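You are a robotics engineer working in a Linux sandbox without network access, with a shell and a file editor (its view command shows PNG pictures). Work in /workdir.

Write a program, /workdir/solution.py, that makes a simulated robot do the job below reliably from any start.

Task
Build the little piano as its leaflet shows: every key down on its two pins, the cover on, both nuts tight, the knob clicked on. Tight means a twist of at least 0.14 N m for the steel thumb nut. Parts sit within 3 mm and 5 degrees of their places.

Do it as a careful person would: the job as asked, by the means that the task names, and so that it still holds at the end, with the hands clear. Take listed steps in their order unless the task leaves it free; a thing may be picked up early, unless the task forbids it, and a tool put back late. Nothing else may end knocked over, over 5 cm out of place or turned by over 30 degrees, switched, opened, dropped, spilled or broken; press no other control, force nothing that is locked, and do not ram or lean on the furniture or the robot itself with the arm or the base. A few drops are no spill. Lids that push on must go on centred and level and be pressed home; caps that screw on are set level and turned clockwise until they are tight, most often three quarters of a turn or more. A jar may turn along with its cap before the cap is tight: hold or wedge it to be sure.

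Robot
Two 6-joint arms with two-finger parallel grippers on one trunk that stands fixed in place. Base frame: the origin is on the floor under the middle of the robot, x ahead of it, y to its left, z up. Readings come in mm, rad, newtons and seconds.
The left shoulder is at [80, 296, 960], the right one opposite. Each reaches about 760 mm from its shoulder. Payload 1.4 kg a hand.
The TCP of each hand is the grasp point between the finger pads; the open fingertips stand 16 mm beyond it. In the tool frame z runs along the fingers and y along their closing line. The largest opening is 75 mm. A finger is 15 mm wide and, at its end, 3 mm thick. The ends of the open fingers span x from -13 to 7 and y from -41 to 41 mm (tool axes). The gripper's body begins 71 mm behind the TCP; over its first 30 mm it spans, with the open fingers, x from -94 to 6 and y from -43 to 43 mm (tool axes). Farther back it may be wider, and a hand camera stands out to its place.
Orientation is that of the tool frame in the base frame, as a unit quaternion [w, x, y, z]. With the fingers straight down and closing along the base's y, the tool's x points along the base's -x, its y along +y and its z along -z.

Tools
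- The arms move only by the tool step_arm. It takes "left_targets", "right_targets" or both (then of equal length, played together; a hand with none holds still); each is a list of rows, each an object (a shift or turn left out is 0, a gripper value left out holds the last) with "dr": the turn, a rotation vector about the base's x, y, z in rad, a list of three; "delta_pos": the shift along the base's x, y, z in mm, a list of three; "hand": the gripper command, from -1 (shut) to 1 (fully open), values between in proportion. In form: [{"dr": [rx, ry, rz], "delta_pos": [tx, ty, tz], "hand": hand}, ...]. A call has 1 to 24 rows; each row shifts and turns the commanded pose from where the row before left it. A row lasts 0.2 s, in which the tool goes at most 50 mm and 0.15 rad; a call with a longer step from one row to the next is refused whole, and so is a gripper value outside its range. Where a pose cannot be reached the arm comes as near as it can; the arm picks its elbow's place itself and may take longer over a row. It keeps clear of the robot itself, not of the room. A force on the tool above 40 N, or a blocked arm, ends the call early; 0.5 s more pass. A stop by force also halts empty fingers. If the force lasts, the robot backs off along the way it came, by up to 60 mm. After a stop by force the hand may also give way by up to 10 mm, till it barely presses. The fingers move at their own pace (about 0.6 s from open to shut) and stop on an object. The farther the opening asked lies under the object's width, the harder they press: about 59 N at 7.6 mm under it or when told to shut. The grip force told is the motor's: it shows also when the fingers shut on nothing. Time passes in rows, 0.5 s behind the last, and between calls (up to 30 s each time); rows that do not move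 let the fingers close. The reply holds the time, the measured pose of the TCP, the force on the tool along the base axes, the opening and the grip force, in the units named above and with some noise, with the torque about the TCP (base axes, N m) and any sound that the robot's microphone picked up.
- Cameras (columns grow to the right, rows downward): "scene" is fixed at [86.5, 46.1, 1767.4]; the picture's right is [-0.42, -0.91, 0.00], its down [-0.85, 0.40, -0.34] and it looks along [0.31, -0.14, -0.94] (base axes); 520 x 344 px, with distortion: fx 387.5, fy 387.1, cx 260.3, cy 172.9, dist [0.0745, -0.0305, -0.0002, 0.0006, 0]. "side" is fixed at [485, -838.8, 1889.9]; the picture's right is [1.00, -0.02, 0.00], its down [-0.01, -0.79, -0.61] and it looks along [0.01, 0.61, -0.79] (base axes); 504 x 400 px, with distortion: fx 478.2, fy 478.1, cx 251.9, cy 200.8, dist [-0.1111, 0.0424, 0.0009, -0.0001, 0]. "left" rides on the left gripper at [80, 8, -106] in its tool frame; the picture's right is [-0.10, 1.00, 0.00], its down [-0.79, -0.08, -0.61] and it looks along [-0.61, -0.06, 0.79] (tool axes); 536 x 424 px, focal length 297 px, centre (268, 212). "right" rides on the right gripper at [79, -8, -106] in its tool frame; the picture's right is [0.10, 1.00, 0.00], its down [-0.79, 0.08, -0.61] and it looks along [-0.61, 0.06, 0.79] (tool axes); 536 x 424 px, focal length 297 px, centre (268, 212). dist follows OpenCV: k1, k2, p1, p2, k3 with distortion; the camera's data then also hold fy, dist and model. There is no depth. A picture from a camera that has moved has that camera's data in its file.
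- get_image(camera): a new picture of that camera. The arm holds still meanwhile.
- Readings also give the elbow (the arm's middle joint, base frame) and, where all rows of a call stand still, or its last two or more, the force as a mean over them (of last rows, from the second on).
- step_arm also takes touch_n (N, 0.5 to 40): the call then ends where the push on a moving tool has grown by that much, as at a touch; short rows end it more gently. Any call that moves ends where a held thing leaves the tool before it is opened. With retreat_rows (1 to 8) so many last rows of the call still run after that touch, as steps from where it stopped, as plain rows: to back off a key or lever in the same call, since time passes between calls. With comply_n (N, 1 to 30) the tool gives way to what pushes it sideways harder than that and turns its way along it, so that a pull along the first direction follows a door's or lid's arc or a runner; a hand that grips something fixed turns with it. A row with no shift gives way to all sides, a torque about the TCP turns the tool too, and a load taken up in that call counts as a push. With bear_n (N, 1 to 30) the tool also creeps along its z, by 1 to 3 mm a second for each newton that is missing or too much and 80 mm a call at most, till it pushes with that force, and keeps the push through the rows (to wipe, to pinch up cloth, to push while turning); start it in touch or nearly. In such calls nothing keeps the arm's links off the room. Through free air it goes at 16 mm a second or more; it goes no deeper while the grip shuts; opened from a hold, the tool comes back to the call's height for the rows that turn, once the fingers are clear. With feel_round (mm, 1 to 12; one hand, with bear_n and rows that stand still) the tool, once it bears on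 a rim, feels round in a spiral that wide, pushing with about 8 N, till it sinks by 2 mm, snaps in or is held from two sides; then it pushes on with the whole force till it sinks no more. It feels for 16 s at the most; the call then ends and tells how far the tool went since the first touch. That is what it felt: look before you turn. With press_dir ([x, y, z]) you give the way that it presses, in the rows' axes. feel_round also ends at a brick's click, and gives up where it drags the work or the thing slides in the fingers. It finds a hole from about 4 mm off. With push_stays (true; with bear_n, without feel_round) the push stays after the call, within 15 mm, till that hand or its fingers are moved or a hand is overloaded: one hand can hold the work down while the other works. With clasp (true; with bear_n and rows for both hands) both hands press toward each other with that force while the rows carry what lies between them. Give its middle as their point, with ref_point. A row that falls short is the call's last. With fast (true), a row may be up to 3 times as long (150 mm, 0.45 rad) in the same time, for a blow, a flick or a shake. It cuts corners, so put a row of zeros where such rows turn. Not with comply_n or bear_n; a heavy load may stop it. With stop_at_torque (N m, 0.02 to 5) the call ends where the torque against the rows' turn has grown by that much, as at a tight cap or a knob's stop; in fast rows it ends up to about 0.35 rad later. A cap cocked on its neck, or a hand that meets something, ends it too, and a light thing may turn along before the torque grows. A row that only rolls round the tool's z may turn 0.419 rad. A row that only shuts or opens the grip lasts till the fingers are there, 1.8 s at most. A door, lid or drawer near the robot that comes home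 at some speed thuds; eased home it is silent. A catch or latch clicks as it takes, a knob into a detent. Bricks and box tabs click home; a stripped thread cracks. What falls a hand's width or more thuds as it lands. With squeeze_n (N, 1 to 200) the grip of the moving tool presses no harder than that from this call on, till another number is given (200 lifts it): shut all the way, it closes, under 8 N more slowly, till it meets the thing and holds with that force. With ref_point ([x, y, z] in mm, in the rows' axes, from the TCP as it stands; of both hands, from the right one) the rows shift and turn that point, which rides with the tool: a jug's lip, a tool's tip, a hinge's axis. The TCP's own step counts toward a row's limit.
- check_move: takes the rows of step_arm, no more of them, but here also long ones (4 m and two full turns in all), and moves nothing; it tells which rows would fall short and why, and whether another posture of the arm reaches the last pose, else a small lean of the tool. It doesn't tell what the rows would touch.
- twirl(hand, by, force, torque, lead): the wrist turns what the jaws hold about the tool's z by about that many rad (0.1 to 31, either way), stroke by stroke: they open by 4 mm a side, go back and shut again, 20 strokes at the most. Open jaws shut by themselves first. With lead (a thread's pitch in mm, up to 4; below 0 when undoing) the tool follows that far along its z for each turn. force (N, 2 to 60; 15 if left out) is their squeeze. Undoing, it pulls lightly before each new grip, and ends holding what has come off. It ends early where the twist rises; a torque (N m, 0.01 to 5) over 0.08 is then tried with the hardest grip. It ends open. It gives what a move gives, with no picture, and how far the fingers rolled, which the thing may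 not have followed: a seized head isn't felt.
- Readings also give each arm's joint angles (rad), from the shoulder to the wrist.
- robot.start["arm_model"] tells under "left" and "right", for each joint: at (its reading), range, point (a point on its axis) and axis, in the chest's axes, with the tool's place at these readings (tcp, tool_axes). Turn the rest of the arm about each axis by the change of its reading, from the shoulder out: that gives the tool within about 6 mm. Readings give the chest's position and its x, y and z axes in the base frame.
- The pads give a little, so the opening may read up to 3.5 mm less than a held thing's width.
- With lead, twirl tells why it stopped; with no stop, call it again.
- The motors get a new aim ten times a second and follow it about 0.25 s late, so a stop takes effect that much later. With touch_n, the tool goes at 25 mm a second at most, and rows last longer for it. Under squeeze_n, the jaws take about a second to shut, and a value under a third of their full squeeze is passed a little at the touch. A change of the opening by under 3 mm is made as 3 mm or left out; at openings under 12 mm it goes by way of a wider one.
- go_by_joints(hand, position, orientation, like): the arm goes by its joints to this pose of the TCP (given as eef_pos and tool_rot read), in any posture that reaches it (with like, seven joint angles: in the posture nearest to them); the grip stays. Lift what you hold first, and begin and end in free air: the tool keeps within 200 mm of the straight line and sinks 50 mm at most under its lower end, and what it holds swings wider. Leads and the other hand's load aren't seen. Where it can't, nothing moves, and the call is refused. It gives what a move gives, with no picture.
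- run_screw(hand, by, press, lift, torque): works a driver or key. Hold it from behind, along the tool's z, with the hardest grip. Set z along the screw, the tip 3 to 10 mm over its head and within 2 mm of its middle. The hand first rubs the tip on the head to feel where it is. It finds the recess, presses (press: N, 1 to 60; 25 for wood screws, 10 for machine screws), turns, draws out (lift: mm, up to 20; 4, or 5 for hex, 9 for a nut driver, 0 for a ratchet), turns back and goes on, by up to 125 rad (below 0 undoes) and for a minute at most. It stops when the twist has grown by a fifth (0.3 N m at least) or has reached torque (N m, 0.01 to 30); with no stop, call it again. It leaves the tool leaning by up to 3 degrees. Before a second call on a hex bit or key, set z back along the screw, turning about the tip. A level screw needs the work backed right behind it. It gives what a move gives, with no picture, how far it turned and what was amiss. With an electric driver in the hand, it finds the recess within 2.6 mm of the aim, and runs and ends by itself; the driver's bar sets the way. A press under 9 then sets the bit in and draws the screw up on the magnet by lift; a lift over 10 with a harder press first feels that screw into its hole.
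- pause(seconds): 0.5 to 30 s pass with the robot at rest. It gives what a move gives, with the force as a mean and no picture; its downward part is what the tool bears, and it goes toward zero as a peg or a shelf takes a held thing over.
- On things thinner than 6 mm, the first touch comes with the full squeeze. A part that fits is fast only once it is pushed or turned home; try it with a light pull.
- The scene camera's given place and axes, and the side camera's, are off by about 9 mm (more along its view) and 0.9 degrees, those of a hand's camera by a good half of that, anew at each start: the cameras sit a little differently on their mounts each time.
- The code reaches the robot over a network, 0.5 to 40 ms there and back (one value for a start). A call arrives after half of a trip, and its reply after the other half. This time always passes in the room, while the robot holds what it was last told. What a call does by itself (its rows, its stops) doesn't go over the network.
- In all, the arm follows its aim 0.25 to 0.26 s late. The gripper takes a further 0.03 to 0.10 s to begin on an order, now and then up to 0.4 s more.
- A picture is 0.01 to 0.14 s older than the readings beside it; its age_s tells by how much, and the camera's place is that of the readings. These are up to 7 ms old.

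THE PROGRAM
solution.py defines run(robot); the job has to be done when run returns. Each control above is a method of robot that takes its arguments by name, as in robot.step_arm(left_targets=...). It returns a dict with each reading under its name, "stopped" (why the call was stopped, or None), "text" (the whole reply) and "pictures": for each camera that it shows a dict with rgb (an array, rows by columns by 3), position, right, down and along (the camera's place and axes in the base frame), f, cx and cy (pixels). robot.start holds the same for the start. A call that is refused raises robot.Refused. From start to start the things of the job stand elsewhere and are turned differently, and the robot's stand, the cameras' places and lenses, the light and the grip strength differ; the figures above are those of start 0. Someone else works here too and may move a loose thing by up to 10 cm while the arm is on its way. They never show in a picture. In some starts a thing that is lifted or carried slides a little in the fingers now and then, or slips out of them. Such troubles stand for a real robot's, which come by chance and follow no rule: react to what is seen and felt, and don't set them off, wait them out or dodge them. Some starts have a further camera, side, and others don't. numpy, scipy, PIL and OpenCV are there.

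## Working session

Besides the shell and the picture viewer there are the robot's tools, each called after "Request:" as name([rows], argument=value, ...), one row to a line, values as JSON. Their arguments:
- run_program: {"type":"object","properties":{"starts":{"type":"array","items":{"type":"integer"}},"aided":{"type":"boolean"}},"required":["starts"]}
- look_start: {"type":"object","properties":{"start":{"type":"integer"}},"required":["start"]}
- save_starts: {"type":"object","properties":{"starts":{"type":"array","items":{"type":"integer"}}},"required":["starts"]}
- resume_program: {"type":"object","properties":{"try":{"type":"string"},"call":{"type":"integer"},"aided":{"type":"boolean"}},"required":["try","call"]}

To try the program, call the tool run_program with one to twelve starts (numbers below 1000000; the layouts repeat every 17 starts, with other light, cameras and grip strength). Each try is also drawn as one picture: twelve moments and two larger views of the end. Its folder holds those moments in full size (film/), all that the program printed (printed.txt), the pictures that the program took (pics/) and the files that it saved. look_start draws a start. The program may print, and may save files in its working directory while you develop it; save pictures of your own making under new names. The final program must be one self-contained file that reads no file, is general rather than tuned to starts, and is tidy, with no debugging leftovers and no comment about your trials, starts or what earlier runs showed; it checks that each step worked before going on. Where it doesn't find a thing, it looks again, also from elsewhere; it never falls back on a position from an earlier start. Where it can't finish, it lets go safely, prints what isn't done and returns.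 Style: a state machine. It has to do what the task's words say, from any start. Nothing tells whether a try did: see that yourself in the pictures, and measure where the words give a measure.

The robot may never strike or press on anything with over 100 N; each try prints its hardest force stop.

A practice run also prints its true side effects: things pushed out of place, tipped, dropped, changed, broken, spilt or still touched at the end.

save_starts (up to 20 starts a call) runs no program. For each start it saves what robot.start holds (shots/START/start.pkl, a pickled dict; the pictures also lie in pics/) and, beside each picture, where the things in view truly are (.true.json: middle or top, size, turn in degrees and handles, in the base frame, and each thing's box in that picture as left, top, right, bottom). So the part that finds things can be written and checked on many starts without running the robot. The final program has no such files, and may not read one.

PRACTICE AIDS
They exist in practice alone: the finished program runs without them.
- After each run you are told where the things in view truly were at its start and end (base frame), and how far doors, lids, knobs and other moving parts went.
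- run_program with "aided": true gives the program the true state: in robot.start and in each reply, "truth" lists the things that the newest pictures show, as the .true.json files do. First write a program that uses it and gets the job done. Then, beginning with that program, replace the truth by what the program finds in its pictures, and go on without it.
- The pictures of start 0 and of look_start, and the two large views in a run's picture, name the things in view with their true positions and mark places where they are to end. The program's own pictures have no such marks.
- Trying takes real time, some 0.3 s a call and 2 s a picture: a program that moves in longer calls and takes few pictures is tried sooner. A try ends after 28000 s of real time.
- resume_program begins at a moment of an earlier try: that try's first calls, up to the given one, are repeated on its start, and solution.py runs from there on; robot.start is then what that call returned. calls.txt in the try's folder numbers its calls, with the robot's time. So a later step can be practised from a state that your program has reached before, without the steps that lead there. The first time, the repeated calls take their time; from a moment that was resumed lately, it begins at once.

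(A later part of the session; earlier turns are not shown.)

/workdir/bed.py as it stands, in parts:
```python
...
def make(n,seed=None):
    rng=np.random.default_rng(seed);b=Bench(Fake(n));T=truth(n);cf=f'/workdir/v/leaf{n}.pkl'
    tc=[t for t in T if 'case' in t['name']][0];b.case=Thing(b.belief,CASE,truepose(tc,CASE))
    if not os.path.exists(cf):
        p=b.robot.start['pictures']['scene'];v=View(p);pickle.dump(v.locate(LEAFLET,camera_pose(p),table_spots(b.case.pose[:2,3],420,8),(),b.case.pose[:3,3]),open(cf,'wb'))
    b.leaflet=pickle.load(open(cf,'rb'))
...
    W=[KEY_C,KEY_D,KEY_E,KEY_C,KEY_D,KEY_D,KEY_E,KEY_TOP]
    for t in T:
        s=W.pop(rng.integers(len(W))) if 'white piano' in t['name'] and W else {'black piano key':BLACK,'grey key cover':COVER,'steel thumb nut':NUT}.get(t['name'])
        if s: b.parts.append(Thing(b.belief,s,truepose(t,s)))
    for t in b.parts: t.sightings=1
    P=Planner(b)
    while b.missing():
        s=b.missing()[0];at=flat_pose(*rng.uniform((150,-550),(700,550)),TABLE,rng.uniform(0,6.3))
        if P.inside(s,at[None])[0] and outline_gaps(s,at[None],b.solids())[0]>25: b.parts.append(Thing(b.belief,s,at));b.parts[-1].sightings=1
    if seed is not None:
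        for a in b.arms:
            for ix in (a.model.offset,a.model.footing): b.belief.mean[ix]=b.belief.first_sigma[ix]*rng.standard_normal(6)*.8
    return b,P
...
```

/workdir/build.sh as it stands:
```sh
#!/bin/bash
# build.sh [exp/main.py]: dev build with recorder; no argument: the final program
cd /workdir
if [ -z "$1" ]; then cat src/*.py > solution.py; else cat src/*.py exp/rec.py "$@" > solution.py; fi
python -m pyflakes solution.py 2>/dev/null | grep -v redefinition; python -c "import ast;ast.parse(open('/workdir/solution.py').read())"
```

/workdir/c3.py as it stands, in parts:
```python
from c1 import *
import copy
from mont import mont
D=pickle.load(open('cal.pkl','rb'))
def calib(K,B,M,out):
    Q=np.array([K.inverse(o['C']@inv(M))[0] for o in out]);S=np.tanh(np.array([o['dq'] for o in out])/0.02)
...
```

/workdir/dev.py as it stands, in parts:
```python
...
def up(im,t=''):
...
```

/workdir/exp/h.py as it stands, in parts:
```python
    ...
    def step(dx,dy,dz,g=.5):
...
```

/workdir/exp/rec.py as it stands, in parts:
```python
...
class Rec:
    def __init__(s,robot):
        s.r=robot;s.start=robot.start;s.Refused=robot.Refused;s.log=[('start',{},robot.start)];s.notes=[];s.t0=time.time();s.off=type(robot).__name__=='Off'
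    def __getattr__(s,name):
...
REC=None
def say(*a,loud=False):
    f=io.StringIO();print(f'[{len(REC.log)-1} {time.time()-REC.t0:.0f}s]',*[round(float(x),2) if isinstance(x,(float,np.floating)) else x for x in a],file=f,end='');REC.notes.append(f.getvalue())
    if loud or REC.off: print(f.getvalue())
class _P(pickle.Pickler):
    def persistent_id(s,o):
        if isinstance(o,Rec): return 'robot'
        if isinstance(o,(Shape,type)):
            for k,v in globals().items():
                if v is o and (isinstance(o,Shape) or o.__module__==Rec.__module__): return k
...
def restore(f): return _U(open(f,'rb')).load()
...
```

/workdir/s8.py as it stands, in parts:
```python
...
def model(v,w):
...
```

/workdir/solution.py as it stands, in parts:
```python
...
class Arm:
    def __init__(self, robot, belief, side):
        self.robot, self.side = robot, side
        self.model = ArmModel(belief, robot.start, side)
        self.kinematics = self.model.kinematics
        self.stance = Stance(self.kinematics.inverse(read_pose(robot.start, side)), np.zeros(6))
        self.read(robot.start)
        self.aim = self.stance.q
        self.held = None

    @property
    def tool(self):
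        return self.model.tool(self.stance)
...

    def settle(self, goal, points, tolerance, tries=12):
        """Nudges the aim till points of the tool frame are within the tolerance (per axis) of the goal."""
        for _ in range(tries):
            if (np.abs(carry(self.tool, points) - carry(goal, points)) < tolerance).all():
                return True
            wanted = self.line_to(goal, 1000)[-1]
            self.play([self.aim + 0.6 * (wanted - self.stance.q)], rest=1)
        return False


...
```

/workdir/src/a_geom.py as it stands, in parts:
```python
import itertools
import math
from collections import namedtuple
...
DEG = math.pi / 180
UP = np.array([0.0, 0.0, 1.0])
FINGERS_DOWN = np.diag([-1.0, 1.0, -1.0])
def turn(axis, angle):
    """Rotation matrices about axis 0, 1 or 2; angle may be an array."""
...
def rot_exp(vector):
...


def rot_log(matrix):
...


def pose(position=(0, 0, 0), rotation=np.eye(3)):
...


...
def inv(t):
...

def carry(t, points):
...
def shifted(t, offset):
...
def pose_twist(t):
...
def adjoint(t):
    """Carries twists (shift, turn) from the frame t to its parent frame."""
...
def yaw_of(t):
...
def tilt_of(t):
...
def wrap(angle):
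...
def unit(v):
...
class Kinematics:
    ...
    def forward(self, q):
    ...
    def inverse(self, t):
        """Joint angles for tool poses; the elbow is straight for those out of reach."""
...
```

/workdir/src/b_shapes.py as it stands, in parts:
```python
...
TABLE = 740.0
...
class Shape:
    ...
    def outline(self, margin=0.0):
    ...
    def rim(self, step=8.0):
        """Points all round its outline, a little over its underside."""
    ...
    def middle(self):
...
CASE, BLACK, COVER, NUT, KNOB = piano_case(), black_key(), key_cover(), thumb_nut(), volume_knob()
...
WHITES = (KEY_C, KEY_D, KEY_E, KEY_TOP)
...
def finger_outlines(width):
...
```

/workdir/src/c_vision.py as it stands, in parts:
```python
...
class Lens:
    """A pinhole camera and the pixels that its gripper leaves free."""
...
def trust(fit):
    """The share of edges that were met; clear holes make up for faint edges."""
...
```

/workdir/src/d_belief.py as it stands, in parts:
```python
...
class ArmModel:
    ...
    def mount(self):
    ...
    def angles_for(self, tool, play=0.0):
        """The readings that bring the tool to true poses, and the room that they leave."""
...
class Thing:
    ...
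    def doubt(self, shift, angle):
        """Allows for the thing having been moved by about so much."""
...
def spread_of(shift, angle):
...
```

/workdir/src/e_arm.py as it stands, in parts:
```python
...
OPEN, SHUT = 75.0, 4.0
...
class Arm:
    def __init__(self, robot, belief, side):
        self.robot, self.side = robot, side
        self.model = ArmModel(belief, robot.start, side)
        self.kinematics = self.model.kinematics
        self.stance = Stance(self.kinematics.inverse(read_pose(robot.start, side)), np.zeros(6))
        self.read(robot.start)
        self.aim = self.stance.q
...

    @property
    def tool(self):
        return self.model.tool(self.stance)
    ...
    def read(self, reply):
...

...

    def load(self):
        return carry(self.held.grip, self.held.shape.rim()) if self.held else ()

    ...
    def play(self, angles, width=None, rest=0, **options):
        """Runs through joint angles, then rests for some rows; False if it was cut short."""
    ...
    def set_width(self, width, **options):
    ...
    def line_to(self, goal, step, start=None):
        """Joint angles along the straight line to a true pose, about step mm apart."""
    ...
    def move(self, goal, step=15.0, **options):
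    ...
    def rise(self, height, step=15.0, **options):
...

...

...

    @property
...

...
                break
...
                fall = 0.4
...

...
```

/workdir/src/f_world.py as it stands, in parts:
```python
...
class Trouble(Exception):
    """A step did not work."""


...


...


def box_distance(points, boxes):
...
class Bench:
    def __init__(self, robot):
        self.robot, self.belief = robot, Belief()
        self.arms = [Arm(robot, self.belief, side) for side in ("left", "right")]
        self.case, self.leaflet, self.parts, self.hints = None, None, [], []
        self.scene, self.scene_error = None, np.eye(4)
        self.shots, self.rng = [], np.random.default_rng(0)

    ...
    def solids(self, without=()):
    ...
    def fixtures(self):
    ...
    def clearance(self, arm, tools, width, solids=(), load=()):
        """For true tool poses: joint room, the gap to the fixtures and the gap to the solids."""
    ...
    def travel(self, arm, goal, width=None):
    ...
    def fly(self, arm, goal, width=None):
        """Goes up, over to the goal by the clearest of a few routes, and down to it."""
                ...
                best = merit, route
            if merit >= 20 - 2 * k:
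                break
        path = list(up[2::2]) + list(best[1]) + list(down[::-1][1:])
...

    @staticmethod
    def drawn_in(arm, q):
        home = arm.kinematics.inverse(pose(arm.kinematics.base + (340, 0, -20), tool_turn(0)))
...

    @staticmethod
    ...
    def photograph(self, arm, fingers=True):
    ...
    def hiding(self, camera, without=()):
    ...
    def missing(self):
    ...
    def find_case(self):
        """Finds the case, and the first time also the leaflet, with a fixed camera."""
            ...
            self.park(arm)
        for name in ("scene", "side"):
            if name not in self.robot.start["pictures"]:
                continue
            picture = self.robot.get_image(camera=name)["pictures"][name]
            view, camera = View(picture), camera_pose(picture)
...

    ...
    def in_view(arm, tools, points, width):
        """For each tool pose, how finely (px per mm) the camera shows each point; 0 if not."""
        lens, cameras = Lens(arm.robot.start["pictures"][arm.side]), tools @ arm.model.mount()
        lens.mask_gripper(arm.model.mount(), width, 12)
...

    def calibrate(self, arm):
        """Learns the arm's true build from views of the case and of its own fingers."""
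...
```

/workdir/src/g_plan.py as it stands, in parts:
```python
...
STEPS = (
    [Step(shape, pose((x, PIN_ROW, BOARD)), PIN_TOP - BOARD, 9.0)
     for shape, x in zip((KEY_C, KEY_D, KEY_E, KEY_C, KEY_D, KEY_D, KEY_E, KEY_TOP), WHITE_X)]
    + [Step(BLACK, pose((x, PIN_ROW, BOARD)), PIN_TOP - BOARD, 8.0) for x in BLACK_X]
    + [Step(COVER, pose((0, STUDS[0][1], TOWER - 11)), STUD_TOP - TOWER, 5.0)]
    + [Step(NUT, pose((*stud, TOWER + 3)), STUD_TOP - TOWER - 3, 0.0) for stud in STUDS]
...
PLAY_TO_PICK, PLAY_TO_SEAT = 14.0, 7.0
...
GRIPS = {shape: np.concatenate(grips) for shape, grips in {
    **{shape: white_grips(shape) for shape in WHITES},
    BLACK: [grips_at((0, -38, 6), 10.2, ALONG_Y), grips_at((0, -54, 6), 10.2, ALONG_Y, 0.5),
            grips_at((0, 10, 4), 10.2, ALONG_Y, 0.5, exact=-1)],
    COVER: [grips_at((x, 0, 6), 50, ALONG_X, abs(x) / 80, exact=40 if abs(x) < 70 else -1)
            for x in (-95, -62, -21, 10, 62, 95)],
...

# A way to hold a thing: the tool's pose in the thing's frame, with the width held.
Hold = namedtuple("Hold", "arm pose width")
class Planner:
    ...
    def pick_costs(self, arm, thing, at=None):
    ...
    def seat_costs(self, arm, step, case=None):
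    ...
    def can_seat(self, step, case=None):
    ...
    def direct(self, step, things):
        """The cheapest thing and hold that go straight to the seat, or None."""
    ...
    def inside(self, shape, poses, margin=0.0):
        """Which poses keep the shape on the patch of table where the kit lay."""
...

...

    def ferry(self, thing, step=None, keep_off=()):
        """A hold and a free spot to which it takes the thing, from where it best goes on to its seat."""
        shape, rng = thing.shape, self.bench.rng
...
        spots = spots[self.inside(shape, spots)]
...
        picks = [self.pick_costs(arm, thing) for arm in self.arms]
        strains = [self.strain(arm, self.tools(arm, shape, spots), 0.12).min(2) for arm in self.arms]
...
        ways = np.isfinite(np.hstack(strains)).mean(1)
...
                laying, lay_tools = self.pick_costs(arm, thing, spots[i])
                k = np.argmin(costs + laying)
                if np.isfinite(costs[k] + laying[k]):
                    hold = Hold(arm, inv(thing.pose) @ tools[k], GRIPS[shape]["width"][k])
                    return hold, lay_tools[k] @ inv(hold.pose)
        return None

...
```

View /workdir/v/a.png

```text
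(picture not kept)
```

```bash
cd /workdir && python - <<'EOF'
s=open('src/g_plan.py').read()
a=s.index('    @staticmethod\n    def gaps(shape')
s=s[:a]+'''    def in_the_way(self, thing, paths, margin):
        """For each path of the thing: which loose parts it would touch, and whether it is open at all."""
        others = [t for t in self.bench.parts if t.loose and t is not thing]
        walls = self.bench.fixtures() + [(t.shape, t.pose) for t in [self.bench.case] if t is not thing]
        touched = []
        for solid in [(t.shape, t.pose) for t in others] + walls:
            gaps = outline_gaps(thing.shape, paths, [solid])
            touched.append(gaps[:, 1:].min(1) < np.minimum(margin, gaps[:, 0] - 0.5))
        touched = np.array(touched).T
        return [list(itertools.compress(others, row)) for row in touched], ~touched[:, len(others):].any(1)

    def ferry(self, thing, step=None, keep_off=()):
        """A hold and a free spot to which it takes the thing, from where it best goes on to its seat."""
        shape, rng = thing.shape, self.bench.rng
        middles = np.c_[rng.uniform((150, -650), (650, 650), (6000, 2)), np.full(6000, TABLE)]
        spots = pose(middles, turn(2, rng.uniform(-math.pi, math.pi, 6000))) @ pose(-shape.middle)
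        spots = spots[self.inside(shape, spots)]
        lying = [(t.shape, t.pose) for t in self.bench.things if t.loose and t is not thing]
        gaps = outline_gaps(shape, spots, lying + self.bench.fixtures() + list(keep_off))
        spots, gaps = spots[gaps > 12][:500], np.minimum(gaps[gaps > 12][:500], 40)
        picks = [self.pick_costs(arm, thing) for arm in self.arms]
        strains = [self.strain(arm, self.tools(arm, shape, spots), 0.12).min(2) for arm in self.arms]
        there = np.hstack([strain + costs for strain, (costs, _) in zip(strains, picks)]).min(1)
        wanted = [2 * self.seat_costs(arm, step)[0] if step else GRIPS[shape]["cost"] for arm in self.arms]
        onward = np.minimum(np.hstack([s + w for s, w in zip(strains, wanted)]).min(1), 20)
        ways = np.isfinite(np.hstack(strains)).mean(1)
        total = there + onward - ways + 25 / gaps + np.linalg.norm(spots[:, :3, 3] - thing.pose[:3, 3], axis=1) / 400
        for i in np.argsort(total)[:min(40, np.isfinite(total).sum())]:
            for arm, (costs, tools) in zip(self.arms, picks):
                laying, lay_tools = self.pick_costs(arm, thing, spots[i])
                k = np.argmin(costs + laying)
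                if np.isfinite(costs[k] + laying[k]):
                    hold = Hold(arm, inv(thing.pose) @ tools[k], GRIPS[shape]["width"][k])
                    return hold, lay_tools[k] @ inv(hold.pose)
        return None

    def case_move(self, steps):
        """A short path for the case to where the steps can be done, and the parts in its way."""
        case, shifts = self.bench.case, np.arange(-180, 181, 20)
        moves = np.array(list(itertools.product(shifts, shifts, [0], np.arange(-45, 46, 15) * DEG)))
        moves = moves[self.inside(CASE, slides(case, moves, 2)[:, 1], 15)]
        ends = slides(case, moves, 2)[:, 1]
        strain = np.array([self.seat_strain(step, ends) for step in steps])
        moves, strain = (a[np.isfinite(strain[0])] for a in (moves, strain.T))
        cost = np.linalg.norm(moves * (1, 1, 0, 130), axis=1) / 60 + 4 * np.minimum(strain, 1.5).max(1)
        cost += 4 * np.isinf(strain).sum(1)
        order = np.argsort(cost)[:250]
        paths = slides(case, moves[order], 7)
        blockers, is_open = self.in_the_way(case, paths, 15)
        cost = cost[order] + [1.5 * len(things) for things in blockers]
        for i in np.argsort(cost):
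            if is_open[i] and self.can_seat(steps[0], paths[i, -1]):
                return paths[i], blockers[i]
        return None

    def seat_strain(self, step, cases):
        """The least strain of seating a part, reach alone considered, for many poses of the case."""
        grips = GRIPS[step.shape]
        return np.min([np.where(grips["exact"] & (grips["cost"] < 1), self.strain(
            arm, self.tools(arm, step.shape, cases @ step.seat), 0.12).min(2), np.inf).min(1) for arm in self.arms], 0)

    def case_hold(self, path):
        """The hold that takes the case farthest along a path, and the pose that it gets to."""
        case, best = self.bench.case, (np.inf, None)
        heading = unit(carry(path[-1], CASE.middle) - case.middle)
        for arm in self.arms:
            costs, tools = self.pick_costs(arm, case)
            for k in np.nonzero(np.isfinite(costs))[0]:
                hold = Hold(arm, inv(case.pose) @ tools[k], GRIPS[CASE]["width"][k])
                along = path @ hold.pose
                free = np.isfinite(self.strain(arm, along)) & (self.bench.clearance(arm, along, OPEN)[1] > 0)
                last = np.argmin(np.r_[free, False]) - 1
                lever = tools[k, :3, 3] - case.middle
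                cost = costs[k] - last + abs(np.cross(lever, heading)[2]) / 80 - lever @ heading / 200
                if last > 0 and cost < best[0]:
                    best = cost, (hold, path[last])
        return best[1]


def slides(thing, moves, count):
    """Paths on which a thing shifts, and turns about its middle, by each move (x, y, 0, yaw)."""
    moves = moves[:, None] * np.linspace(0, 1, count)[:, None]
    return pose(thing.middle + moves[..., :3], turn(2, moves[..., 3])) @ shifted(thing.pose, -thing.middle)


def outline_gaps(shape, poses, solids):
    """The least gap between the outline of a shape, at many poses, and those of the solids."""
    def gaps(points, t, outline):
        points = (points @ np.swapaxes(t[..., :3, :3], -1, -2) + t[..., None, :3, 3])[..., :2]
        return box_distance(points, outline[None, ::2, :2]).min(-1)

    return np.min([np.minimum(gaps(shape.rim(15), inv(at) @ poses, solid.outline()),
                              gaps(solid.outline(), inv(poses) @ at, shape.outline())) for solid, at in solids], 0)
'''
open('src/g_plan.py','w').write(s)

s=open('src/e_arm.py').read()
a=s.index('    def settle(')
s=s[:a]+'''    def glide(self, goal, step=2.0, **options):
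        """Moves to a true pose, the aim keeping its lead over the arm."""
        lead = self.aim - self.stance.q
        return self.play([q + lead for q in self.line_to(goal, step)], **{"rest": 1, **options})

    def nudge(self, shift, spin=(0, 0, 0), **options):
        aim = self.kinematics.forward(self.aim)
        aim = pose(aim[:3, 3] + shift, rot_exp(spin) @ aim[:3, :3])
        return self.play([self.kinematics.inverse(aim)], **{"rest": 1, **options})

    @property
    def lead(self):
        """How far the aim lies beyond the tool; it presses about 0.5 N for each mm."""
        aim, tool = self.kinematics.forward(np.array([self.aim, self.stance.q]))
        return (aim - tool)[:3, 3]

    def descend(self, goal, engaged=0.0, lead=7.0):
        """Sinks to a true pose in small steps, steering down to `engaged` mm over it; False if held up."""
        for count in range(45):
            error = (goal - self.tool)[:3, 3]
            free = -error[2] - engaged
            if error[2] > -0.7 or self.lead[2] < -lead:
                break
            fall = np.clip((free if free > 0 else -error[2]) / 4, 1.3, 4)
            if 0 < free < 4 and np.linalg.norm(error[:2]) > 0.6 and count < 25:
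                fall = 0.4
            gain = 0.5 if free > -0.5 else 0.0
            self.nudge(np.r_[gain * error[:2], -fall], 0.4 * gain * rot_log(goal[:3, :3] @ self.tool[:3, :3].T))
        return (self.tool - goal)[2, 3] < 1.5

    def relax(self):
        """Takes the aim back to where the tool is, so that it presses on nothing."""
        self.play([self.stance.q], rest=1)
'''
open('src/e_arm.py','w').write(s)
s=open('bed.py').read().replace('P.gaps(s,at[None],b.solids())','outline_gaps(s,at[None],b.solids())')
s=s.replace("b.leaflet=pickle.load(open(cf,'rb'));","b.leaflet=pickle.load(open(cf,'rb'))\n    if b.leaflet is None: b.leaflet=load('runs/014_start5')[1].leaflet\n    ")
open('bed.py','w').write(s)
EOF
cat > src/h_skills.py <<'EOF'


# --------------------------------------------------------------------------
# What the hands do with a part
# --------------------------------------------------------------------------
class Hands:
    def __init__(self, bench):
        self.bench = bench

    def reach_for(self, thing, hold, opening):
        """Brings the fingers over a thing, checking by eye that it lies as planned."""
        bench, arm, planned = self.bench, hold.arm, thing.pose
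        bench.travel(arm, shifted(planned @ hold.pose, 40 * UP), opening)
        seen = thing in bench.look(arm)[1]
        if seen or not thing.misses:
            if np.abs(carry(thing.pose, thing.shape.outline()) - carry(planned, thing.shape.outline())).max() > 7:
                raise Trouble(f"the {thing.shape.name} does not lie as planned")
            arm.move(shifted(thing.pose @ hold.pose, 20 * UP), 5, rest=2)
            seen = thing in bench.look(arm)[1] or seen
        if not seen:
            raise Lost(thing)

    def grasp(self, thing, hold):
        arm = hold.arm
        self.reach_for(thing, hold, min(hold.width + PLAY_TO_PICK, OPEN))
        if not arm.descend(thing.pose @ hold.pose):
            thing.doubt(3, 3 * DEG)
            raise Trouble(f"the fingers did not get down beside the {thing.shape.name}")
        arm.set_width(0)
        actual, across = inv(thing.pose) @ arm.tool, hold.pose[:3, 1]
        return inv(shifted(actual, across * (across @ (hold.pose - actual)[:3, 3])))

    def pick(self, thing, hold):
        arm, grip = hold.arm, self.grasp(thing, hold)
        if not hold.width - 4 < arm.width < hold.width + 2:
            arm.set_width(min(hold.width + PLAY_TO_PICK, OPEN))
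            thing.doubt(5, 5 * DEG)
            raise Trouble(f"the grip on the {thing.shape.name} is {arm.width:.0f} mm wide")
        arm.take(thing, grip)
        arm.rise(25, 6, rest=2)
        self.look(arm)

    def look(self, arm):
        """Looks at the bench and at how the held part lies in the fingers."""
        thing, view = arm.held, self.bench.photograph(arm)
        if arm.width < arm.held_width - 3:
            raise Dropped(arm)
        guess, to_part = inv(arm.model.mount()) @ arm.first_grip, adjoint(inv(arm.first_grip) @ pose((0, 0, 9)))
        spin = 1.0 if thing.shape.turns else 0.3
        firm, slid = (view.fit(thing.shape, guess, to_part @ spread_of(*sigma) @ to_part.T) for sigma in (
            ((1.2, 0.4, 0.8), (0.01, 0.02 * spin, 0.01)), ((5, 0.6, 5), (0.015, 0.2, 0.015))))
        if slid and (not firm or slid.support > firm.support + 0.08):
            firm, arm.first_grip = slid, arm.model.mount() @ slid.pose
        if not firm or trust(firm) < 0.45:
            raise Trouble(f"the {thing.shape.name} is not seen in the fingers")
        thing.grip = arm.model.mount() @ firm.pose
        return self.bench.look(arm, view)[1]

    def let_go(self, arm, play=PLAY_TO_SEAT, height=35):
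        """Opens a little and draws the fingers straight up."""
        arm.set_width(min(arm.held_width + play, OPEN))
        arm.held = None
        arm.glide(shifted(arm.tool, height * UP), 5, rest=2)

    def lay(self, arm, spot):
        thing = arm.held
        self.bench.fly(arm, shifted(spot @ inv(thing.grip), 25 * UP))
        self.look(arm)
        arm.descend(shifted(spot @ inv(thing.grip), -0.5 * UP))
        thing.lay(thing.pose, 2, 2 * DEG)
        self.let_go(arm, PLAY_TO_PICK)
        self.bench.look(arm)

    def over_seat(self, arm, step, height, offset=(0, 0)):
        """The tool pose that holds the part at a height over its seat."""
        seat = self.bench.case.pose @ shifted(step.seat, (*offset, height))
        if not step.shape.turns:
            seat = pose(seat[:3, 3], turn(2, arm.seat_yaw))
        return seat @ inv(arm.held.grip)

    def bring(self, arm, step, offset=(0, 0)):
        """Brings the held part close over its seat and looks at both."""
        for height in (30, 14):
            goal = self.over_seat(arm, step, step.catch + height, offset)
            if arm.model.angles_for(goal)[1] < 0:
                raise Trouble(f"the seat of the {step.shape.name} is out of reach in this grip")
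            if height == 30:
                self.bench.fly(arm, goal)
            else:
                arm.move(goal, 5, rest=2)
            if self.bench.case not in self.look(arm):
                raise Lost(self.bench.case)

    def thread(self, arm, step):
        """Lowers the held part over its pins or studs till they guide it."""
        for offset in ((0, 0.3), (0, 0.3), (0.8, 0), (-0.8, 0), (0, 1), (0, -0.8)):
            self.bring(arm, step, offset)
            arm.descend(self.over_seat(arm, step, step.drop, offset), step.catch - step.drop)
            self.look(arm)
            if self.height(arm.held, step) < step.catch - 4:
                return
        raise Trouble(f"the {step.shape.name} does not go into its seat")

    def height(self, thing, step):
        return (inv(self.bench.case.pose @ step.seat) @ thing.pose)[2, 3]

    def measure(self, arm, view, thing):
        """How a part on the case lies off its seat, as a twist; None if it is not seen."""
        guess = inv(arm.camera) @ thing.pose
        tilt = 0.03 if thing.shape.turns else 0.003
        fit = view.fit(thing.shape, guess, spread_of((0.6, 0.6, 4), (tilt, tilt / 3, tilt / 3)),
                       self.bench.hiding(arm.camera, [thing]))
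        return pose_twist(inv(guess) @ fit.pose) if fit and trust(fit) > 0.5 else None

    def slide_case(self, hold, goal):
        """Takes the case by a wall and slides it over the table."""
        arm, case = hold.arm, self.bench.case
        grip = self.grasp(case, hold)
        for _ in range(14):
            at = arm.tool @ grip
            shift, spin = (goal @ inv(grip) - arm.tool)[:3, 3] * (1, 1, 0), wrap(yaw_of(goal) - yaw_of(at))
            far = np.linalg.norm(shift) + 100 * abs(spin)
            if far < 8 or np.linalg.norm(arm.lead) > 45:
                break
            share = min(1, 25 / far)
            if not arm.glide(pose(arm.tool[:3, 3] + share * shift, turn(2, share * spin) @ arm.tool[:3, :3]), 4):
                break
        arm.relax()
        case.lay(arm.tool @ grip, 4, 3 * DEG)
        arm.held_width = arm.width
        self.let_go(arm, PLAY_TO_PICK)
        if case not in self.bench.look(arm)[1]:
            raise Lost(case)
EOF
python - <<'EOF'
s=open('/workdir/src/e_arm.py').read()
s=s.replace('''        self.held = None

    @property
    def tool''','''        self.held, self.held_width, self.first_grip, self.seat_yaw = None, 0.0, None, 0.0

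    @property
    def tool''').replace('''    def load(self):''','''    def take(self, thing, grip):
        self.held, self.held_width, self.first_grip = thing, self.width, grip
        thing.holder, thing.grip, thing.carrier = self, grip, None

    def load(self):''')
open('/workdir/src/e_arm.py','w').write(s)
s=open('/workdir/src/f_world.py').read()
s=s.replace('''    """A step did not work."""
''','''    """A step did not work."""


class Lost(Trouble):
    def __init__(self, thing):
        super().__init__(f"the {thing.shape.name} is not where it was")
        self.thing = thing


class Dropped(Trouble):
    def __init__(self, arm):
        super().__init__(f"the {arm.held.shape.name} slipped out of the fingers")
        self.arm = arm
''')
open('/workdir/src/f_world.py','w').write(s)
EOF
cat > t5.py <<'EOF'
from bed import *
ims=[]
for n in range(17):
    b,P=make(n);t0=time.time();out=[];extra=[];b0,_=None,None
    for i,st in enumerate(STEPS):
      for tries in range(14):
        need=STEPS[i:] if st.shape is COVER else [st]
        if not all(P.can_seat(s) for s in need):
            r=P.case_move(STEPS[i:])
            if r is None: out.append('NOMOVE');break
            path,bl=r
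            if bl:
                f=P.ferry(bl[0],None,[(CASE,p) for p in path])
                if f is None: out.append('NOCLEAR:'+bl[0].shape.name);b.parts.remove(bl[0]);continue
                bl[0].lay(f[1],1,.01);out.append('c');continue
            h=P.case_hold(path)
            if h is None: out.append('NOHOLD');break
            out.append(f'M({np.linalg.norm(carry(h[1],CASE.middle)-b.case.middle):.0f},{wrap(yaw_of(h[1])-yaw_of(b.case.pose))/DEG:.0f})');b.case.lay(h[1],1,.01);continue
        c=[t for t in b.parts if t.loose and t.shape is st.shape];d=P.direct(st,c)
        if d: d[0].carrier=b.case;d[0].seat=st.seat;out.append(d[1].arm.side[0].upper());break
        for t in c:
            f=P.ferry(t,st)
            if f: t.lay(f[1],1,.01);out.append('f');break
        else:
            out.append('FETCH')
            if c: c[0].carrier=b.case;c[0].seat=st.seat
            break
      else: out.append('STUCK')
    print(n,' '.join(out),round(time.time()-t0),flush=True)
EOF
python t5.py
```

```text
0 L L L FETCH L f R R R L L L R f f f R M(144,-45) f L L R L 3
1 L R R R R f R R R L R f R f R FETCH M(80,15) R L f R L 4
2 R R R f R R f R f R R R R f R f R FETCH R R FETCH R 3
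3 L L L R R R R R L L L M(161,-45) L L f L L f R L 4
4 L L L f L L f R R R L L L L f R M(108,-45) R L FETCH L 3
5 L L L R L R L R L L L f L f L M(134,-15) FETCH f L FETCH f L 4
6 R R R f R R f R R R R R R f R f R M(122,-30) FETCH f L f R L 4
7 L L L FETCH R R f L R L L L L L M(122,-15) FETCH f L f L L 3
8 f R R f R f R f R f R L L f R f R f R f R L M(82,-15) f R R f R f R 5
9 L L f L L L FETCH FETCH f L L L f L f L f L M(152,30) f L f L f L f L 4
10 R R R R R R R FETCH R f R f R f R f R M(161,-30) f R L f R L 4
11 L L L R L R R R L L L L f L M(113,-15) FETCH L f L L 4
12 c c M(156,-30) L L R R L f L f L L L L R L L FETCH R f L L 21
13 L L L f L f L f L f L L L L L f L f L M(82,15) f L f L R f L 4
14 L L L R R R R f R L L f R f R f R M(108,-45) FETCH L R f L 4
15 L L L f L R f f L R R L L R f L f f f L M(144,0) f L L f L f L 4
16 R R R f R R f R R R R R R R f R R R R R 1
```

```bash
cd /workdir && python - <<'EOF'
s=open('src/g_plan.py').read()
s=s.replace('''        for i in np.argsort(total)[:min(40, np.isfinite(total).sum())]:
            for arm, (costs, tools) in zip(self.arms, picks):
                laying, lay_tools = self.pick_costs(arm, thing, spots[i])
                k = np.argmin(costs + laying)
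                if np.isfinite(costs[k] + laying[k]):
                    hold = Hold(arm, inv(thing.pose) @ tools[k], GRIPS[shape]["width"][k])
                    return hold, lay_tools[k] @ inv(hold.pose)
        return None
''','''        for i in np.argsort(total)[:min(40, np.isfinite(total).sum())]:
            layings = [self.pick_costs(arm, thing, spots[i]) for arm in self.arms]
            if onward[i] < 20 and min((costs + w).min() for (costs, _), w in zip(layings, wanted)) > onward[i] + 1.5:
                continue
            both = np.array([pick[0] + laying[0] for pick, laying in zip(picks, layings)])
            side, k = np.unravel_index(both.argmin(), both.shape)
            if np.isfinite(both[side, k]):
                hold = Hold(self.arms[side], inv(thing.pose) @ picks[side][1][k], GRIPS[shape]["width"][k])
                return hold, layings[side][1][k] @ inv(hold.pose)
        return None

    def touches(self, arm, thing, point):
        """The easiest tool pose that sets the shut fingertips on a point of a thing, with its cost."""
        heading = math.atan2(*(point - arm.kinematics.base)[1::-1])
        tilts, spins = np.array(list(itertools.product((-20, 0, 20, 35, 44, 52), (0, 45, -45, 90, -90)))).T * DEG
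        rotations = turn(2, heading) @ turn(1, -tilts) @ turn(2, spins) @ FINGERS_DOWN
        tips = np.vstack([outline[2:5] for outline in finger_outlines(0)]) @ np.swapaxes(rotations, 1, 2)
        weights = np.exp(tips[..., 2:].min(1, keepdims=True) - tips[..., 2:])
        tools = pose(point - np.c_[(weights * tips).sum(1)[:, :2] / weights.sum(1), tips[..., 2].min(1)], rotations)
        _, wide, near = self.bench.clearance(arm, tools, SHUT, self.bench.solids([thing]))
        costs = np.where((wide > 4) & (near > 2), self.strain(arm, tools, 0.01) + tilts ** 2 + 0.2 * np.abs(spins), np.inf)
        return costs.min(), tools[costs.argmin()]

    def fetch(self, thing):
        """For a part that no grip reaches: a fingertip on it and a pull, its path and the parts in the way."""
        best = np.inf, None
        pulls = np.concatenate([length * turn(2, np.arange(0, 360, 20) * DEG)[:, :, 0] for length in (45, 80)])
        for arm, point in itertools.product(self.arms, carry(thing.pose, TOUCH_POINTS[thing.shape])):
            cost, tool = self.touches(arm, thing, point)
            if np.isinf(cost):
                continue
            paths = trails(thing, point, pulls)
            blockers, is_open = self.in_the_way(thing, np.concatenate([paths, slides(thing, np.c_[pulls, 0 * pulls[:, 0]], 7)], 1), 8)
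            onward = np.min([(self.strain(a, self.tools(a, thing.shape, paths[:, -1])).min(2)
                              + GRIPS[thing.shape]["cost"]).min(1) for a in self.arms], 0)
            far = np.linalg.norm((point + pulls - arm.kinematics.base)[:, :2], axis=1)
            costs = np.minimum(cost, 4) + np.minimum(onward, 5) + abs(far - 400) / 50 + [3 * len(b) for b in blockers]
            costs += self.strain(arm, shifted(np.tile(tool, (len(pulls), 1, 1)), pulls), 0.01) / 10
            costs[~(is_open & self.inside(thing.shape, paths[:, -1], 25))] = np.inf
            i = costs.argmin()
            if costs[i] < best[0]:
                best = costs[i], (Hold(arm, inv(thing.pose) @ tool, 0.0), pulls[i], paths[i], blockers[i])
        return best[1]
''')
s=s.replace('''# A way to hold a thing''','''TOUCH_POINTS = {**{shape: [(0, -88, 12), (shape.boxes[1, :, 0].mean(), 4, 12)] for shape in WHITES},
                BLACK: [(0, -50, 20.6), (0, 4, 12)], NUT: [(0, 0, 15)], KNOB: [(0, 0, 17)],
                COVER: [(x, -5, 14) for x in (-76, 0, 76)]}

# A way to hold a thing''')
s=s.replace('''def outline_gaps(''','''def trails(thing, point, pulls, count=7):
    """Paths on which a thing trails behind a point of it that is pulled along each of the pulls."""
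    arm = (thing.middle - point) * (1, 1, 0)
    behind, paths = point + np.tile(arm, (len(pulls), 1)), []
    for share in np.linspace(0, 1, count):
        ahead = point + share * pulls
        behind = ahead + unit(behind - ahead) * np.linalg.norm(arm)
        swing = np.arctan2(np.cross(arm, behind - ahead)[:, 2], (behind - ahead) @ arm + 1e-6)
        paths.append(pose(ahead, turn(2, swing * (np.linalg.norm(arm) > 15))) @ shifted(thing.pose, -point))
    return np.stack(paths, 1)


def outline_gaps(''')
open('src/g_plan.py','w').write(s)

s=open('src/h_skills.py').read()
s+='''
    def pull(self, thing, hold, pull, end):
        """Sets the shut fingertips on a part and draws it over the table."""
        arm = hold.arm
        self.reach_for(thing, hold, 0.0)
        arm.descend(thing.pose @ hold.pose)
        goal = shifted(arm.tool, pull)
        for _ in range(10):
            rest = (goal - arm.tool)[:3, 3] * (1, 1, 0)
            if np.linalg.norm(rest) < 6:
                break
            arm.nudge(np.clip(-11 - arm.lead[2], -8, 3) * UP)
            arm.glide(shifted(arm.tool, rest * min(1, 18 / np.linalg.norm(rest))), 3)
        arm.relax()
        thing.lay(end, 12, 12 * DEG)
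        arm.rise(40, 6, rest=2)
        if thing not in self.bench.look(arm)[1]:
            raise Lost(thing)
'''
open('src/h_skills.py','w').write(s)

s=open('src/e_arm.py').read()
s=s.replace('''        self.kinematics = self.model.kinematics
''','''        self.kinematics = self.model.kinematics
        self.lens = Lens(robot.start["pictures"][side])
''')
open('src/e_arm.py','w').write(s)
s=open('src/f_world.py').read()
s=s.replace('lens, cameras = Lens(arm.robot.start["pictures"][arm.side]), tools','lens, cameras = copy.copy(arm.lens), tools')
s=s.replace('''        for name in ("scene", "side"):
            if name not in self.robot.start["pictures"]:
                continue
''','''        for name in self.fixed_cameras:
''').replace('''        self.scene, self.scene_error = None, np.eye(4)
''','''        self.fixed_cameras = [name for name in ("scene", "side") if name in robot.start["pictures"]]
        self.scene, self.scene_error = None, np.eye(4)
''')
open('src/f_world.py','w').write(s)
s=open('src/a_geom.py').read()
s=s.replace('import itertools\n','import copy\nimport enum\nimport itertools\n')
open('src/a_geom.py','w').write(s)
EOF
cat > src/i_machine.py <<'EOF'


# --------------------------------------------------------------------------
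# The state machine
# --------------------------------------------------------------------------
class State(enum.Enum):
    ORIENT = "learn where the case and the arms are"
    SURVEY = "find the parts"
    CHOOSE = "choose the next move"
    MOVE_CASE = "slide the case within reach"
    FERRY = "carry a part to a handier spot"
    FETCH = "draw a part within reach"
    MOUNT = "take a part to its seat"
    SET_DOWN = "let a key or the cover down on its seat"
    TIGHTEN = "screw a nut tight"
    PRESS = "press the knob home"
    FINISH = "clear the hands"
    END = "end"


class Assembly:
    def __init__(self, robot):
        self.bench = Bench(robot)
        self.hands, self.planner = Hands(self.bench), None
        self.count, self.plan, self.troubles, self.focus = 0, None, 0, None

    @property
    def step(self):
        return STEPS[self.count]

    def run(self, state=State.ORIENT):
        while state is not State.END:
            try:
                state = getattr(self, state.name.lower())()
            except Trouble as trouble:
                state = self.recover(state, trouble)

    def orient(self):
        bench = self.bench
        as_pictured = bench.find_case()
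        case = bench.case
        for arm in bench.arms:
            if not bench.calibrate(arm):
                raise Trouble(f"the {arm.side} hand's camera does not show the case")
            bench.scene_error = case.pose @ inv(as_pictured)
        bench.shots = None
        return State.SURVEY

    def survey(self):
        if self.focus is None:
            self.bench.survey(self.bench.case.middle)
        else:
            self.bench.survey(self.focus, 120.0)
        self.planner = self.planner or Planner(self.bench)
        return State.CHOOSE

    def choose(self):
        if self.count == len(STEPS):
            return State.FINISH
        planner, step = self.planner, self.step
        needed = STEPS[self.count:] if step.shape is COVER else [step]
        if not all(planner.can_seat(s) for s in needed):
            return self.choose_case_move()
        things = [t for t in self.bench.parts if t.loose and t.shape is step.shape and t.sightings]
        if not things:
            raise Trouble(f"no {step.shape.name} was found")
        if plan := planner.direct(step, things):
            self.plan = plan
            return State.MOUNT
        return self.choose_relocation(things, step)

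    def choose_case_move(self):
        move = self.planner.case_move(STEPS[self.count:])
        if move is None:
            raise Trouble(f"the seat of the {self.step.shape.name} is out of reach")
        path, blockers = move
        if blockers:
            return self.choose_relocation(blockers, None, [(CASE, at) for at in path])
        self.plan = self.planner.case_hold(path)
        if self.plan is None:
            raise Trouble("the case is out of reach")
        return State.MOVE_CASE

    def choose_relocation(self, things, step, keep_off=(), depth=2):
        for thing in things:
            if plan := self.planner.ferry(thing, step, keep_off):
                self.plan = thing, *plan
                return State.FERRY
        for thing in things if depth else ():
            if plan := self.planner.fetch(thing):
                hold, pull, path, blockers = plan
                if blockers:
                    return self.choose_relocation(blockers, None, [(thing.shape, at) for at in path], depth - 1)
                self.plan = thing, hold, pull, path[-1]
                return State.FETCH
        raise Trouble(f"the {things[0].shape.name} is out of reach")

    def move_case(self):
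        self.hands.slide_case(*self.plan)
        return State.CHOOSE

    def ferry(self):
        thing, hold, spot = self.plan
        self.hands.pick(thing, hold)
        self.hands.lay(hold.arm, spot)
        return State.CHOOSE

    def fetch(self):
        self.hands.pull(*self.plan)
        return State.CHOOSE

    def mount(self):
        thing, hold = self.plan
        self.hands.pick(thing, hold)
        if not thing.shape.turns:
            costs, tools = self.planner.seat_costs(hold.arm, self.step)
            hold.arm.seat_yaw = yaw_of(tools[costs.argmin()] @ inv(hold.pose))
        return {NUT: State.TIGHTEN, KNOB: State.PRESS}.get(thing.shape, State.SET_DOWN)

    def set_down(self):
        thing, hold = self.plan
        self.hands.thread(hold.arm, self.step)
        thing.holder, thing.carrier, thing.seat = None, self.bench.case, self.step.seat
        self.hands.let_go(hold.arm)
        hold.arm.set_width(OPEN)
        self.hands.measure(hold.arm, self.bench.look(hold.arm)[0], thing)
        self.count += 1
        return State.CHOOSE

    def tighten(self):
        return State.END

    def press(self):
        return State.END

    def finish(self):
        return State.END

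    def recover(self, state, trouble):
        self.troubles += 1
        if self.troubles > 4 or any(arm.held for arm in self.bench.arms) or state is State.ORIENT:
            print(trouble)
            return State.END
        if isinstance(trouble, Lost) and trouble.thing is not self.bench.case:
            self.bench.parts.remove(trouble.thing)
            self.focus = trouble.thing.middle
            return State.SURVEY
        return State.CHOOSE


def run(robot):
    Assembly(robot).run()
EOF
cat > exp/go.py <<'EOF'
import glob as _glob,re as _re
def _wrap(cls,name,after=None,before=None):
    f=getattr(cls,name)
    def g(self,*a,**k):
        if before: before(self,*a,**k)
        r=f(self,*a,**k)
        if after: after(self,r,*a,**k)
        return r
    g.__name__=name;setattr(cls,name,g)
def tw(d): return np.r_[d[:3],d[3:]/DEG].round(1)
def rel(b,t,seat): return tw(pose_twist(inv(b.case.pose@seat)@t.pose))
def desc(h): return f'{h.arm.side[0].upper()} at {h.pose[:3,3].round()} yaw {yaw_of(h.pose@pose((0,0,0),FINGERS_DOWN))/DEG:.0f} tilt {180-tilt_of(h.pose)/DEG:.0f}'
def keep(m,state):
    if REC.off: return
    t=REC.pause(seconds=.5)['time_s'];n=REC.base+len(REC.log)-1;m.state=state
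    _P(open(f'ck{n}_{t:.2f}.pkl','wb')).dump(m);say(f'== ck {n}',state.name,m.count)
    open('notes.txt','w').write('\n'.join(REC.notes))
def planned(m,r):
    p=m.plan
    if r in(State.MOUNT,State.FERRY,State.FETCH): say(r.name,p[0].shape.name,p[0].middle[:2].round(),round(yaw_of(p[0].pose)/DEG),desc(p[1]),p[2].round() if r is State.FETCH else carry(p[2],p[0].shape.middle)[:2].round() if r is State.FERRY else '')
    elif r is State.MOVE_CASE: say(r.name,m.bench.case.middle[:2].round(),round(yaw_of(m.bench.case.pose)/DEG),'to',carry(p[1],CASE.middle)[:2].round(),round(yaw_of(p[1])/DEG),desc(p[0]))
_wrap(Assembly,'choose',planned,lambda m:keep(m,State.CHOOSE))
_wrap(Assembly,'tighten',None,lambda m:keep(m,State.TIGHTEN))
_wrap(Assembly,'press',None,lambda m:keep(m,State.PRESS))
_wrap(Assembly,'recover',None,lambda m,s,t:say('TROUBLE',s.name,m.count,t,loud=True))
_wrap(Bench,'survey',lambda b,r,*a,**k:say('survey',r,[s.name for s in b.missing()],len(b.parts)))
_wrap(Bench,'calibrate',lambda b,r,a:say('calibrated',r,a.side,(b.belief.mean[a.model.offset]/DEG).round(1)))
_wrap(Hands,'grasp',lambda h,r,t,hold:say('  grasp w',hold.arm.width,'off',(inv(t.pose)@hold.arm.tool-hold.pose)[:3,3].round(1)))
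_wrap(Hands,'look',lambda h,r,a:say('   held',tw(pose_twist(inv(a.first_grip)@a.held.grip)),a.width,len(r)))
_wrap(Hands,'height',lambda h,r,t,s:say('  height',rel(h.bench,t,s.seat),t.holder.lead.round(1)))
_wrap(Hands,'measure',lambda h,r,*a:say('  measure',None if r is None else tw(r)))
_wrap(Hands,'slide_case',lambda h,r,*a:say('  case',h.bench.case.middle[:2].round(),round(yaw_of(h.bench.case.pose)/DEG)))
_wrap(Hands,'pull',lambda h,r,t,*a:say('  pulled',t.middle[:2].round(),round(yaw_of(t.pose)/DEG)))
_wrap(Hands,'lay',lambda h,r,*a:say('  laid'))
def resume(robot):
    REC.base=0
    if robot.start['time_s']<.01: return None
    f=max(_glob.glob(f"/workdir/runs/*/ck*_{robot.start['time_s']:.2f}.pkl"),key=os.path.getmtime);REC.base=int(_re.findall(r'ck(\d+)',f)[0]);say('resumed',f)
    return restore(f)
def main(robot):
    m=resume(robot)
    if m is None: m=Assembly(robot);m.state=State.ORIENT
    try: m.run(m.state)
    finally: say('END count',m.count,'troubles',m.troubles,loud=True)
EOF
sed -i "s/f'\[{len(REC.log)-1} /f'[{len(REC.log)-1+getattr(REC,\"base\",0)} /" exp/rec.py
sed -i 's/s.r=robot;s.start/s.base=0;s.r=robot;s.start/' exp/rec.py
sed -i 's/isinstance(o,(Shape,type))/isinstance(o,(Shape,type))/' exp/rec.py
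grep -n "base" exp/rec.py | cut -c1-120
cat > t5.py <<'EOF'
from bed import *
for n in [int(x) for x in sys.argv[2:]] or range(17):
    b,P=make(n,None if sys.argv[1]=='-' else n+int(sys.argv[1]));m=Assembly.__new__(Assembly);m.bench=b;m.planner=P;m.count=0;t0=time.time();out=[]
    for it in range(70):
        try: s=m.choose()
        except Trouble as e: out.append(f'!!{m.count} {e}');break
        p=m.plan
        if s is State.FINISH: break
        if s is State.MOUNT: p[0].carrier=b.case;p[0].seat=m.step.seat;m.count+=1;out.append(p[1].arm.side[0].upper())
        if s is State.FERRY: p[0].lay(p[2],1,.01);out.append('f' if p[0].shape is m.step.shape else 'c')
        if s is State.FETCH: p[0].lay(p[3],1,.01);out.append(f'<{p[0].shape.name[:3]}{180-tilt_of(p[1].pose)/DEG:.0f}>')
        if s is State.MOVE_CASE: out.append(f'M({np.linalg.norm(carry(p[1],CASE.middle)-b.case.middle):.0f},{wrap(yaw_of(p[1])-yaw_of(b.case.pose))/DEG:.0f})');b.case.lay(p[1],1,.01)
    print(n,''.join(out),round(time.time()-t0),flush=True)
EOF
python t5.py -
```

```text
7:        s.base=0;s.r=robot;s.start=robot.start;s.Refused=robot.Refused;s.log=[('start',{},robot.start)];s.notes=[];s.t
20:    f=io.StringIO();print(f'[{len(REC.log)-1+getattr(REC,"base",0)} {time.time()-REC.t0:.0f}s]',*[round(float(x),2) i
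0 LLfLLLR<whi44>RRLLLRfRM(161,-15)fLfLfLL 3
1 RRRfRRRRRLRfRfR<bla35>LM(80,15)RLRfL 4
2 RRRfRRfRfRRRRfRfR<bla20>fRRRRR 3
3 RLLRLRRRLLLM(161,-45)LLfLLfRfL 4
4 LLLfLLfLRRLLLLfRM(108,-45)RL<nut52>fRL 3
5 LLLLLRRRLLLfLfLM(134,-15)<cov52>fLfLfL!!16 the knob is out of reach 4
6 RRRRRfRfRRRRRfRfRM(122,-30)<cov52>RLfR<kno52>fL 4
7 RLRLLLfL<top35>c<top44>RLLLLLM(126,-15)<cov52><nut44><cov52>fLLfLfL 5
8 fRfRfRfRfRLLRfRfRfRfRLM(82,-15)fRfRLfR 5
9 fLLL<whi52>fLLc<whi44>fLLLLLfLfLfLfM(152,30)LfLfLL 6
10 RRRRRc<whi52>RRRRfRfRfRfRfM(161,-30)RfRfRL 5
11 LLLRLRRRLLLLfLM(89,-45)<cov52>fRLfRL 3
12 ccM(156,-30)LLfLRLRfLLLLRLL<cov44>RLfLfL 20
13 fLLLfLLfLfLLLLLfLfLM(82,15)fLLfLfL 4
14 LLLRRRRRLLfRfRfRM(108,-45)<cov52><cov52>LLRfL 4
15 LLLRRfLRRLLRfLfLM(108,-30)fLLfLfL 3
16 RRRfRRfRRRRRRRfRRRRR 1
```

```bash
cd /workdir && ./build.sh exp/go.py
```

```text
(no output)
```

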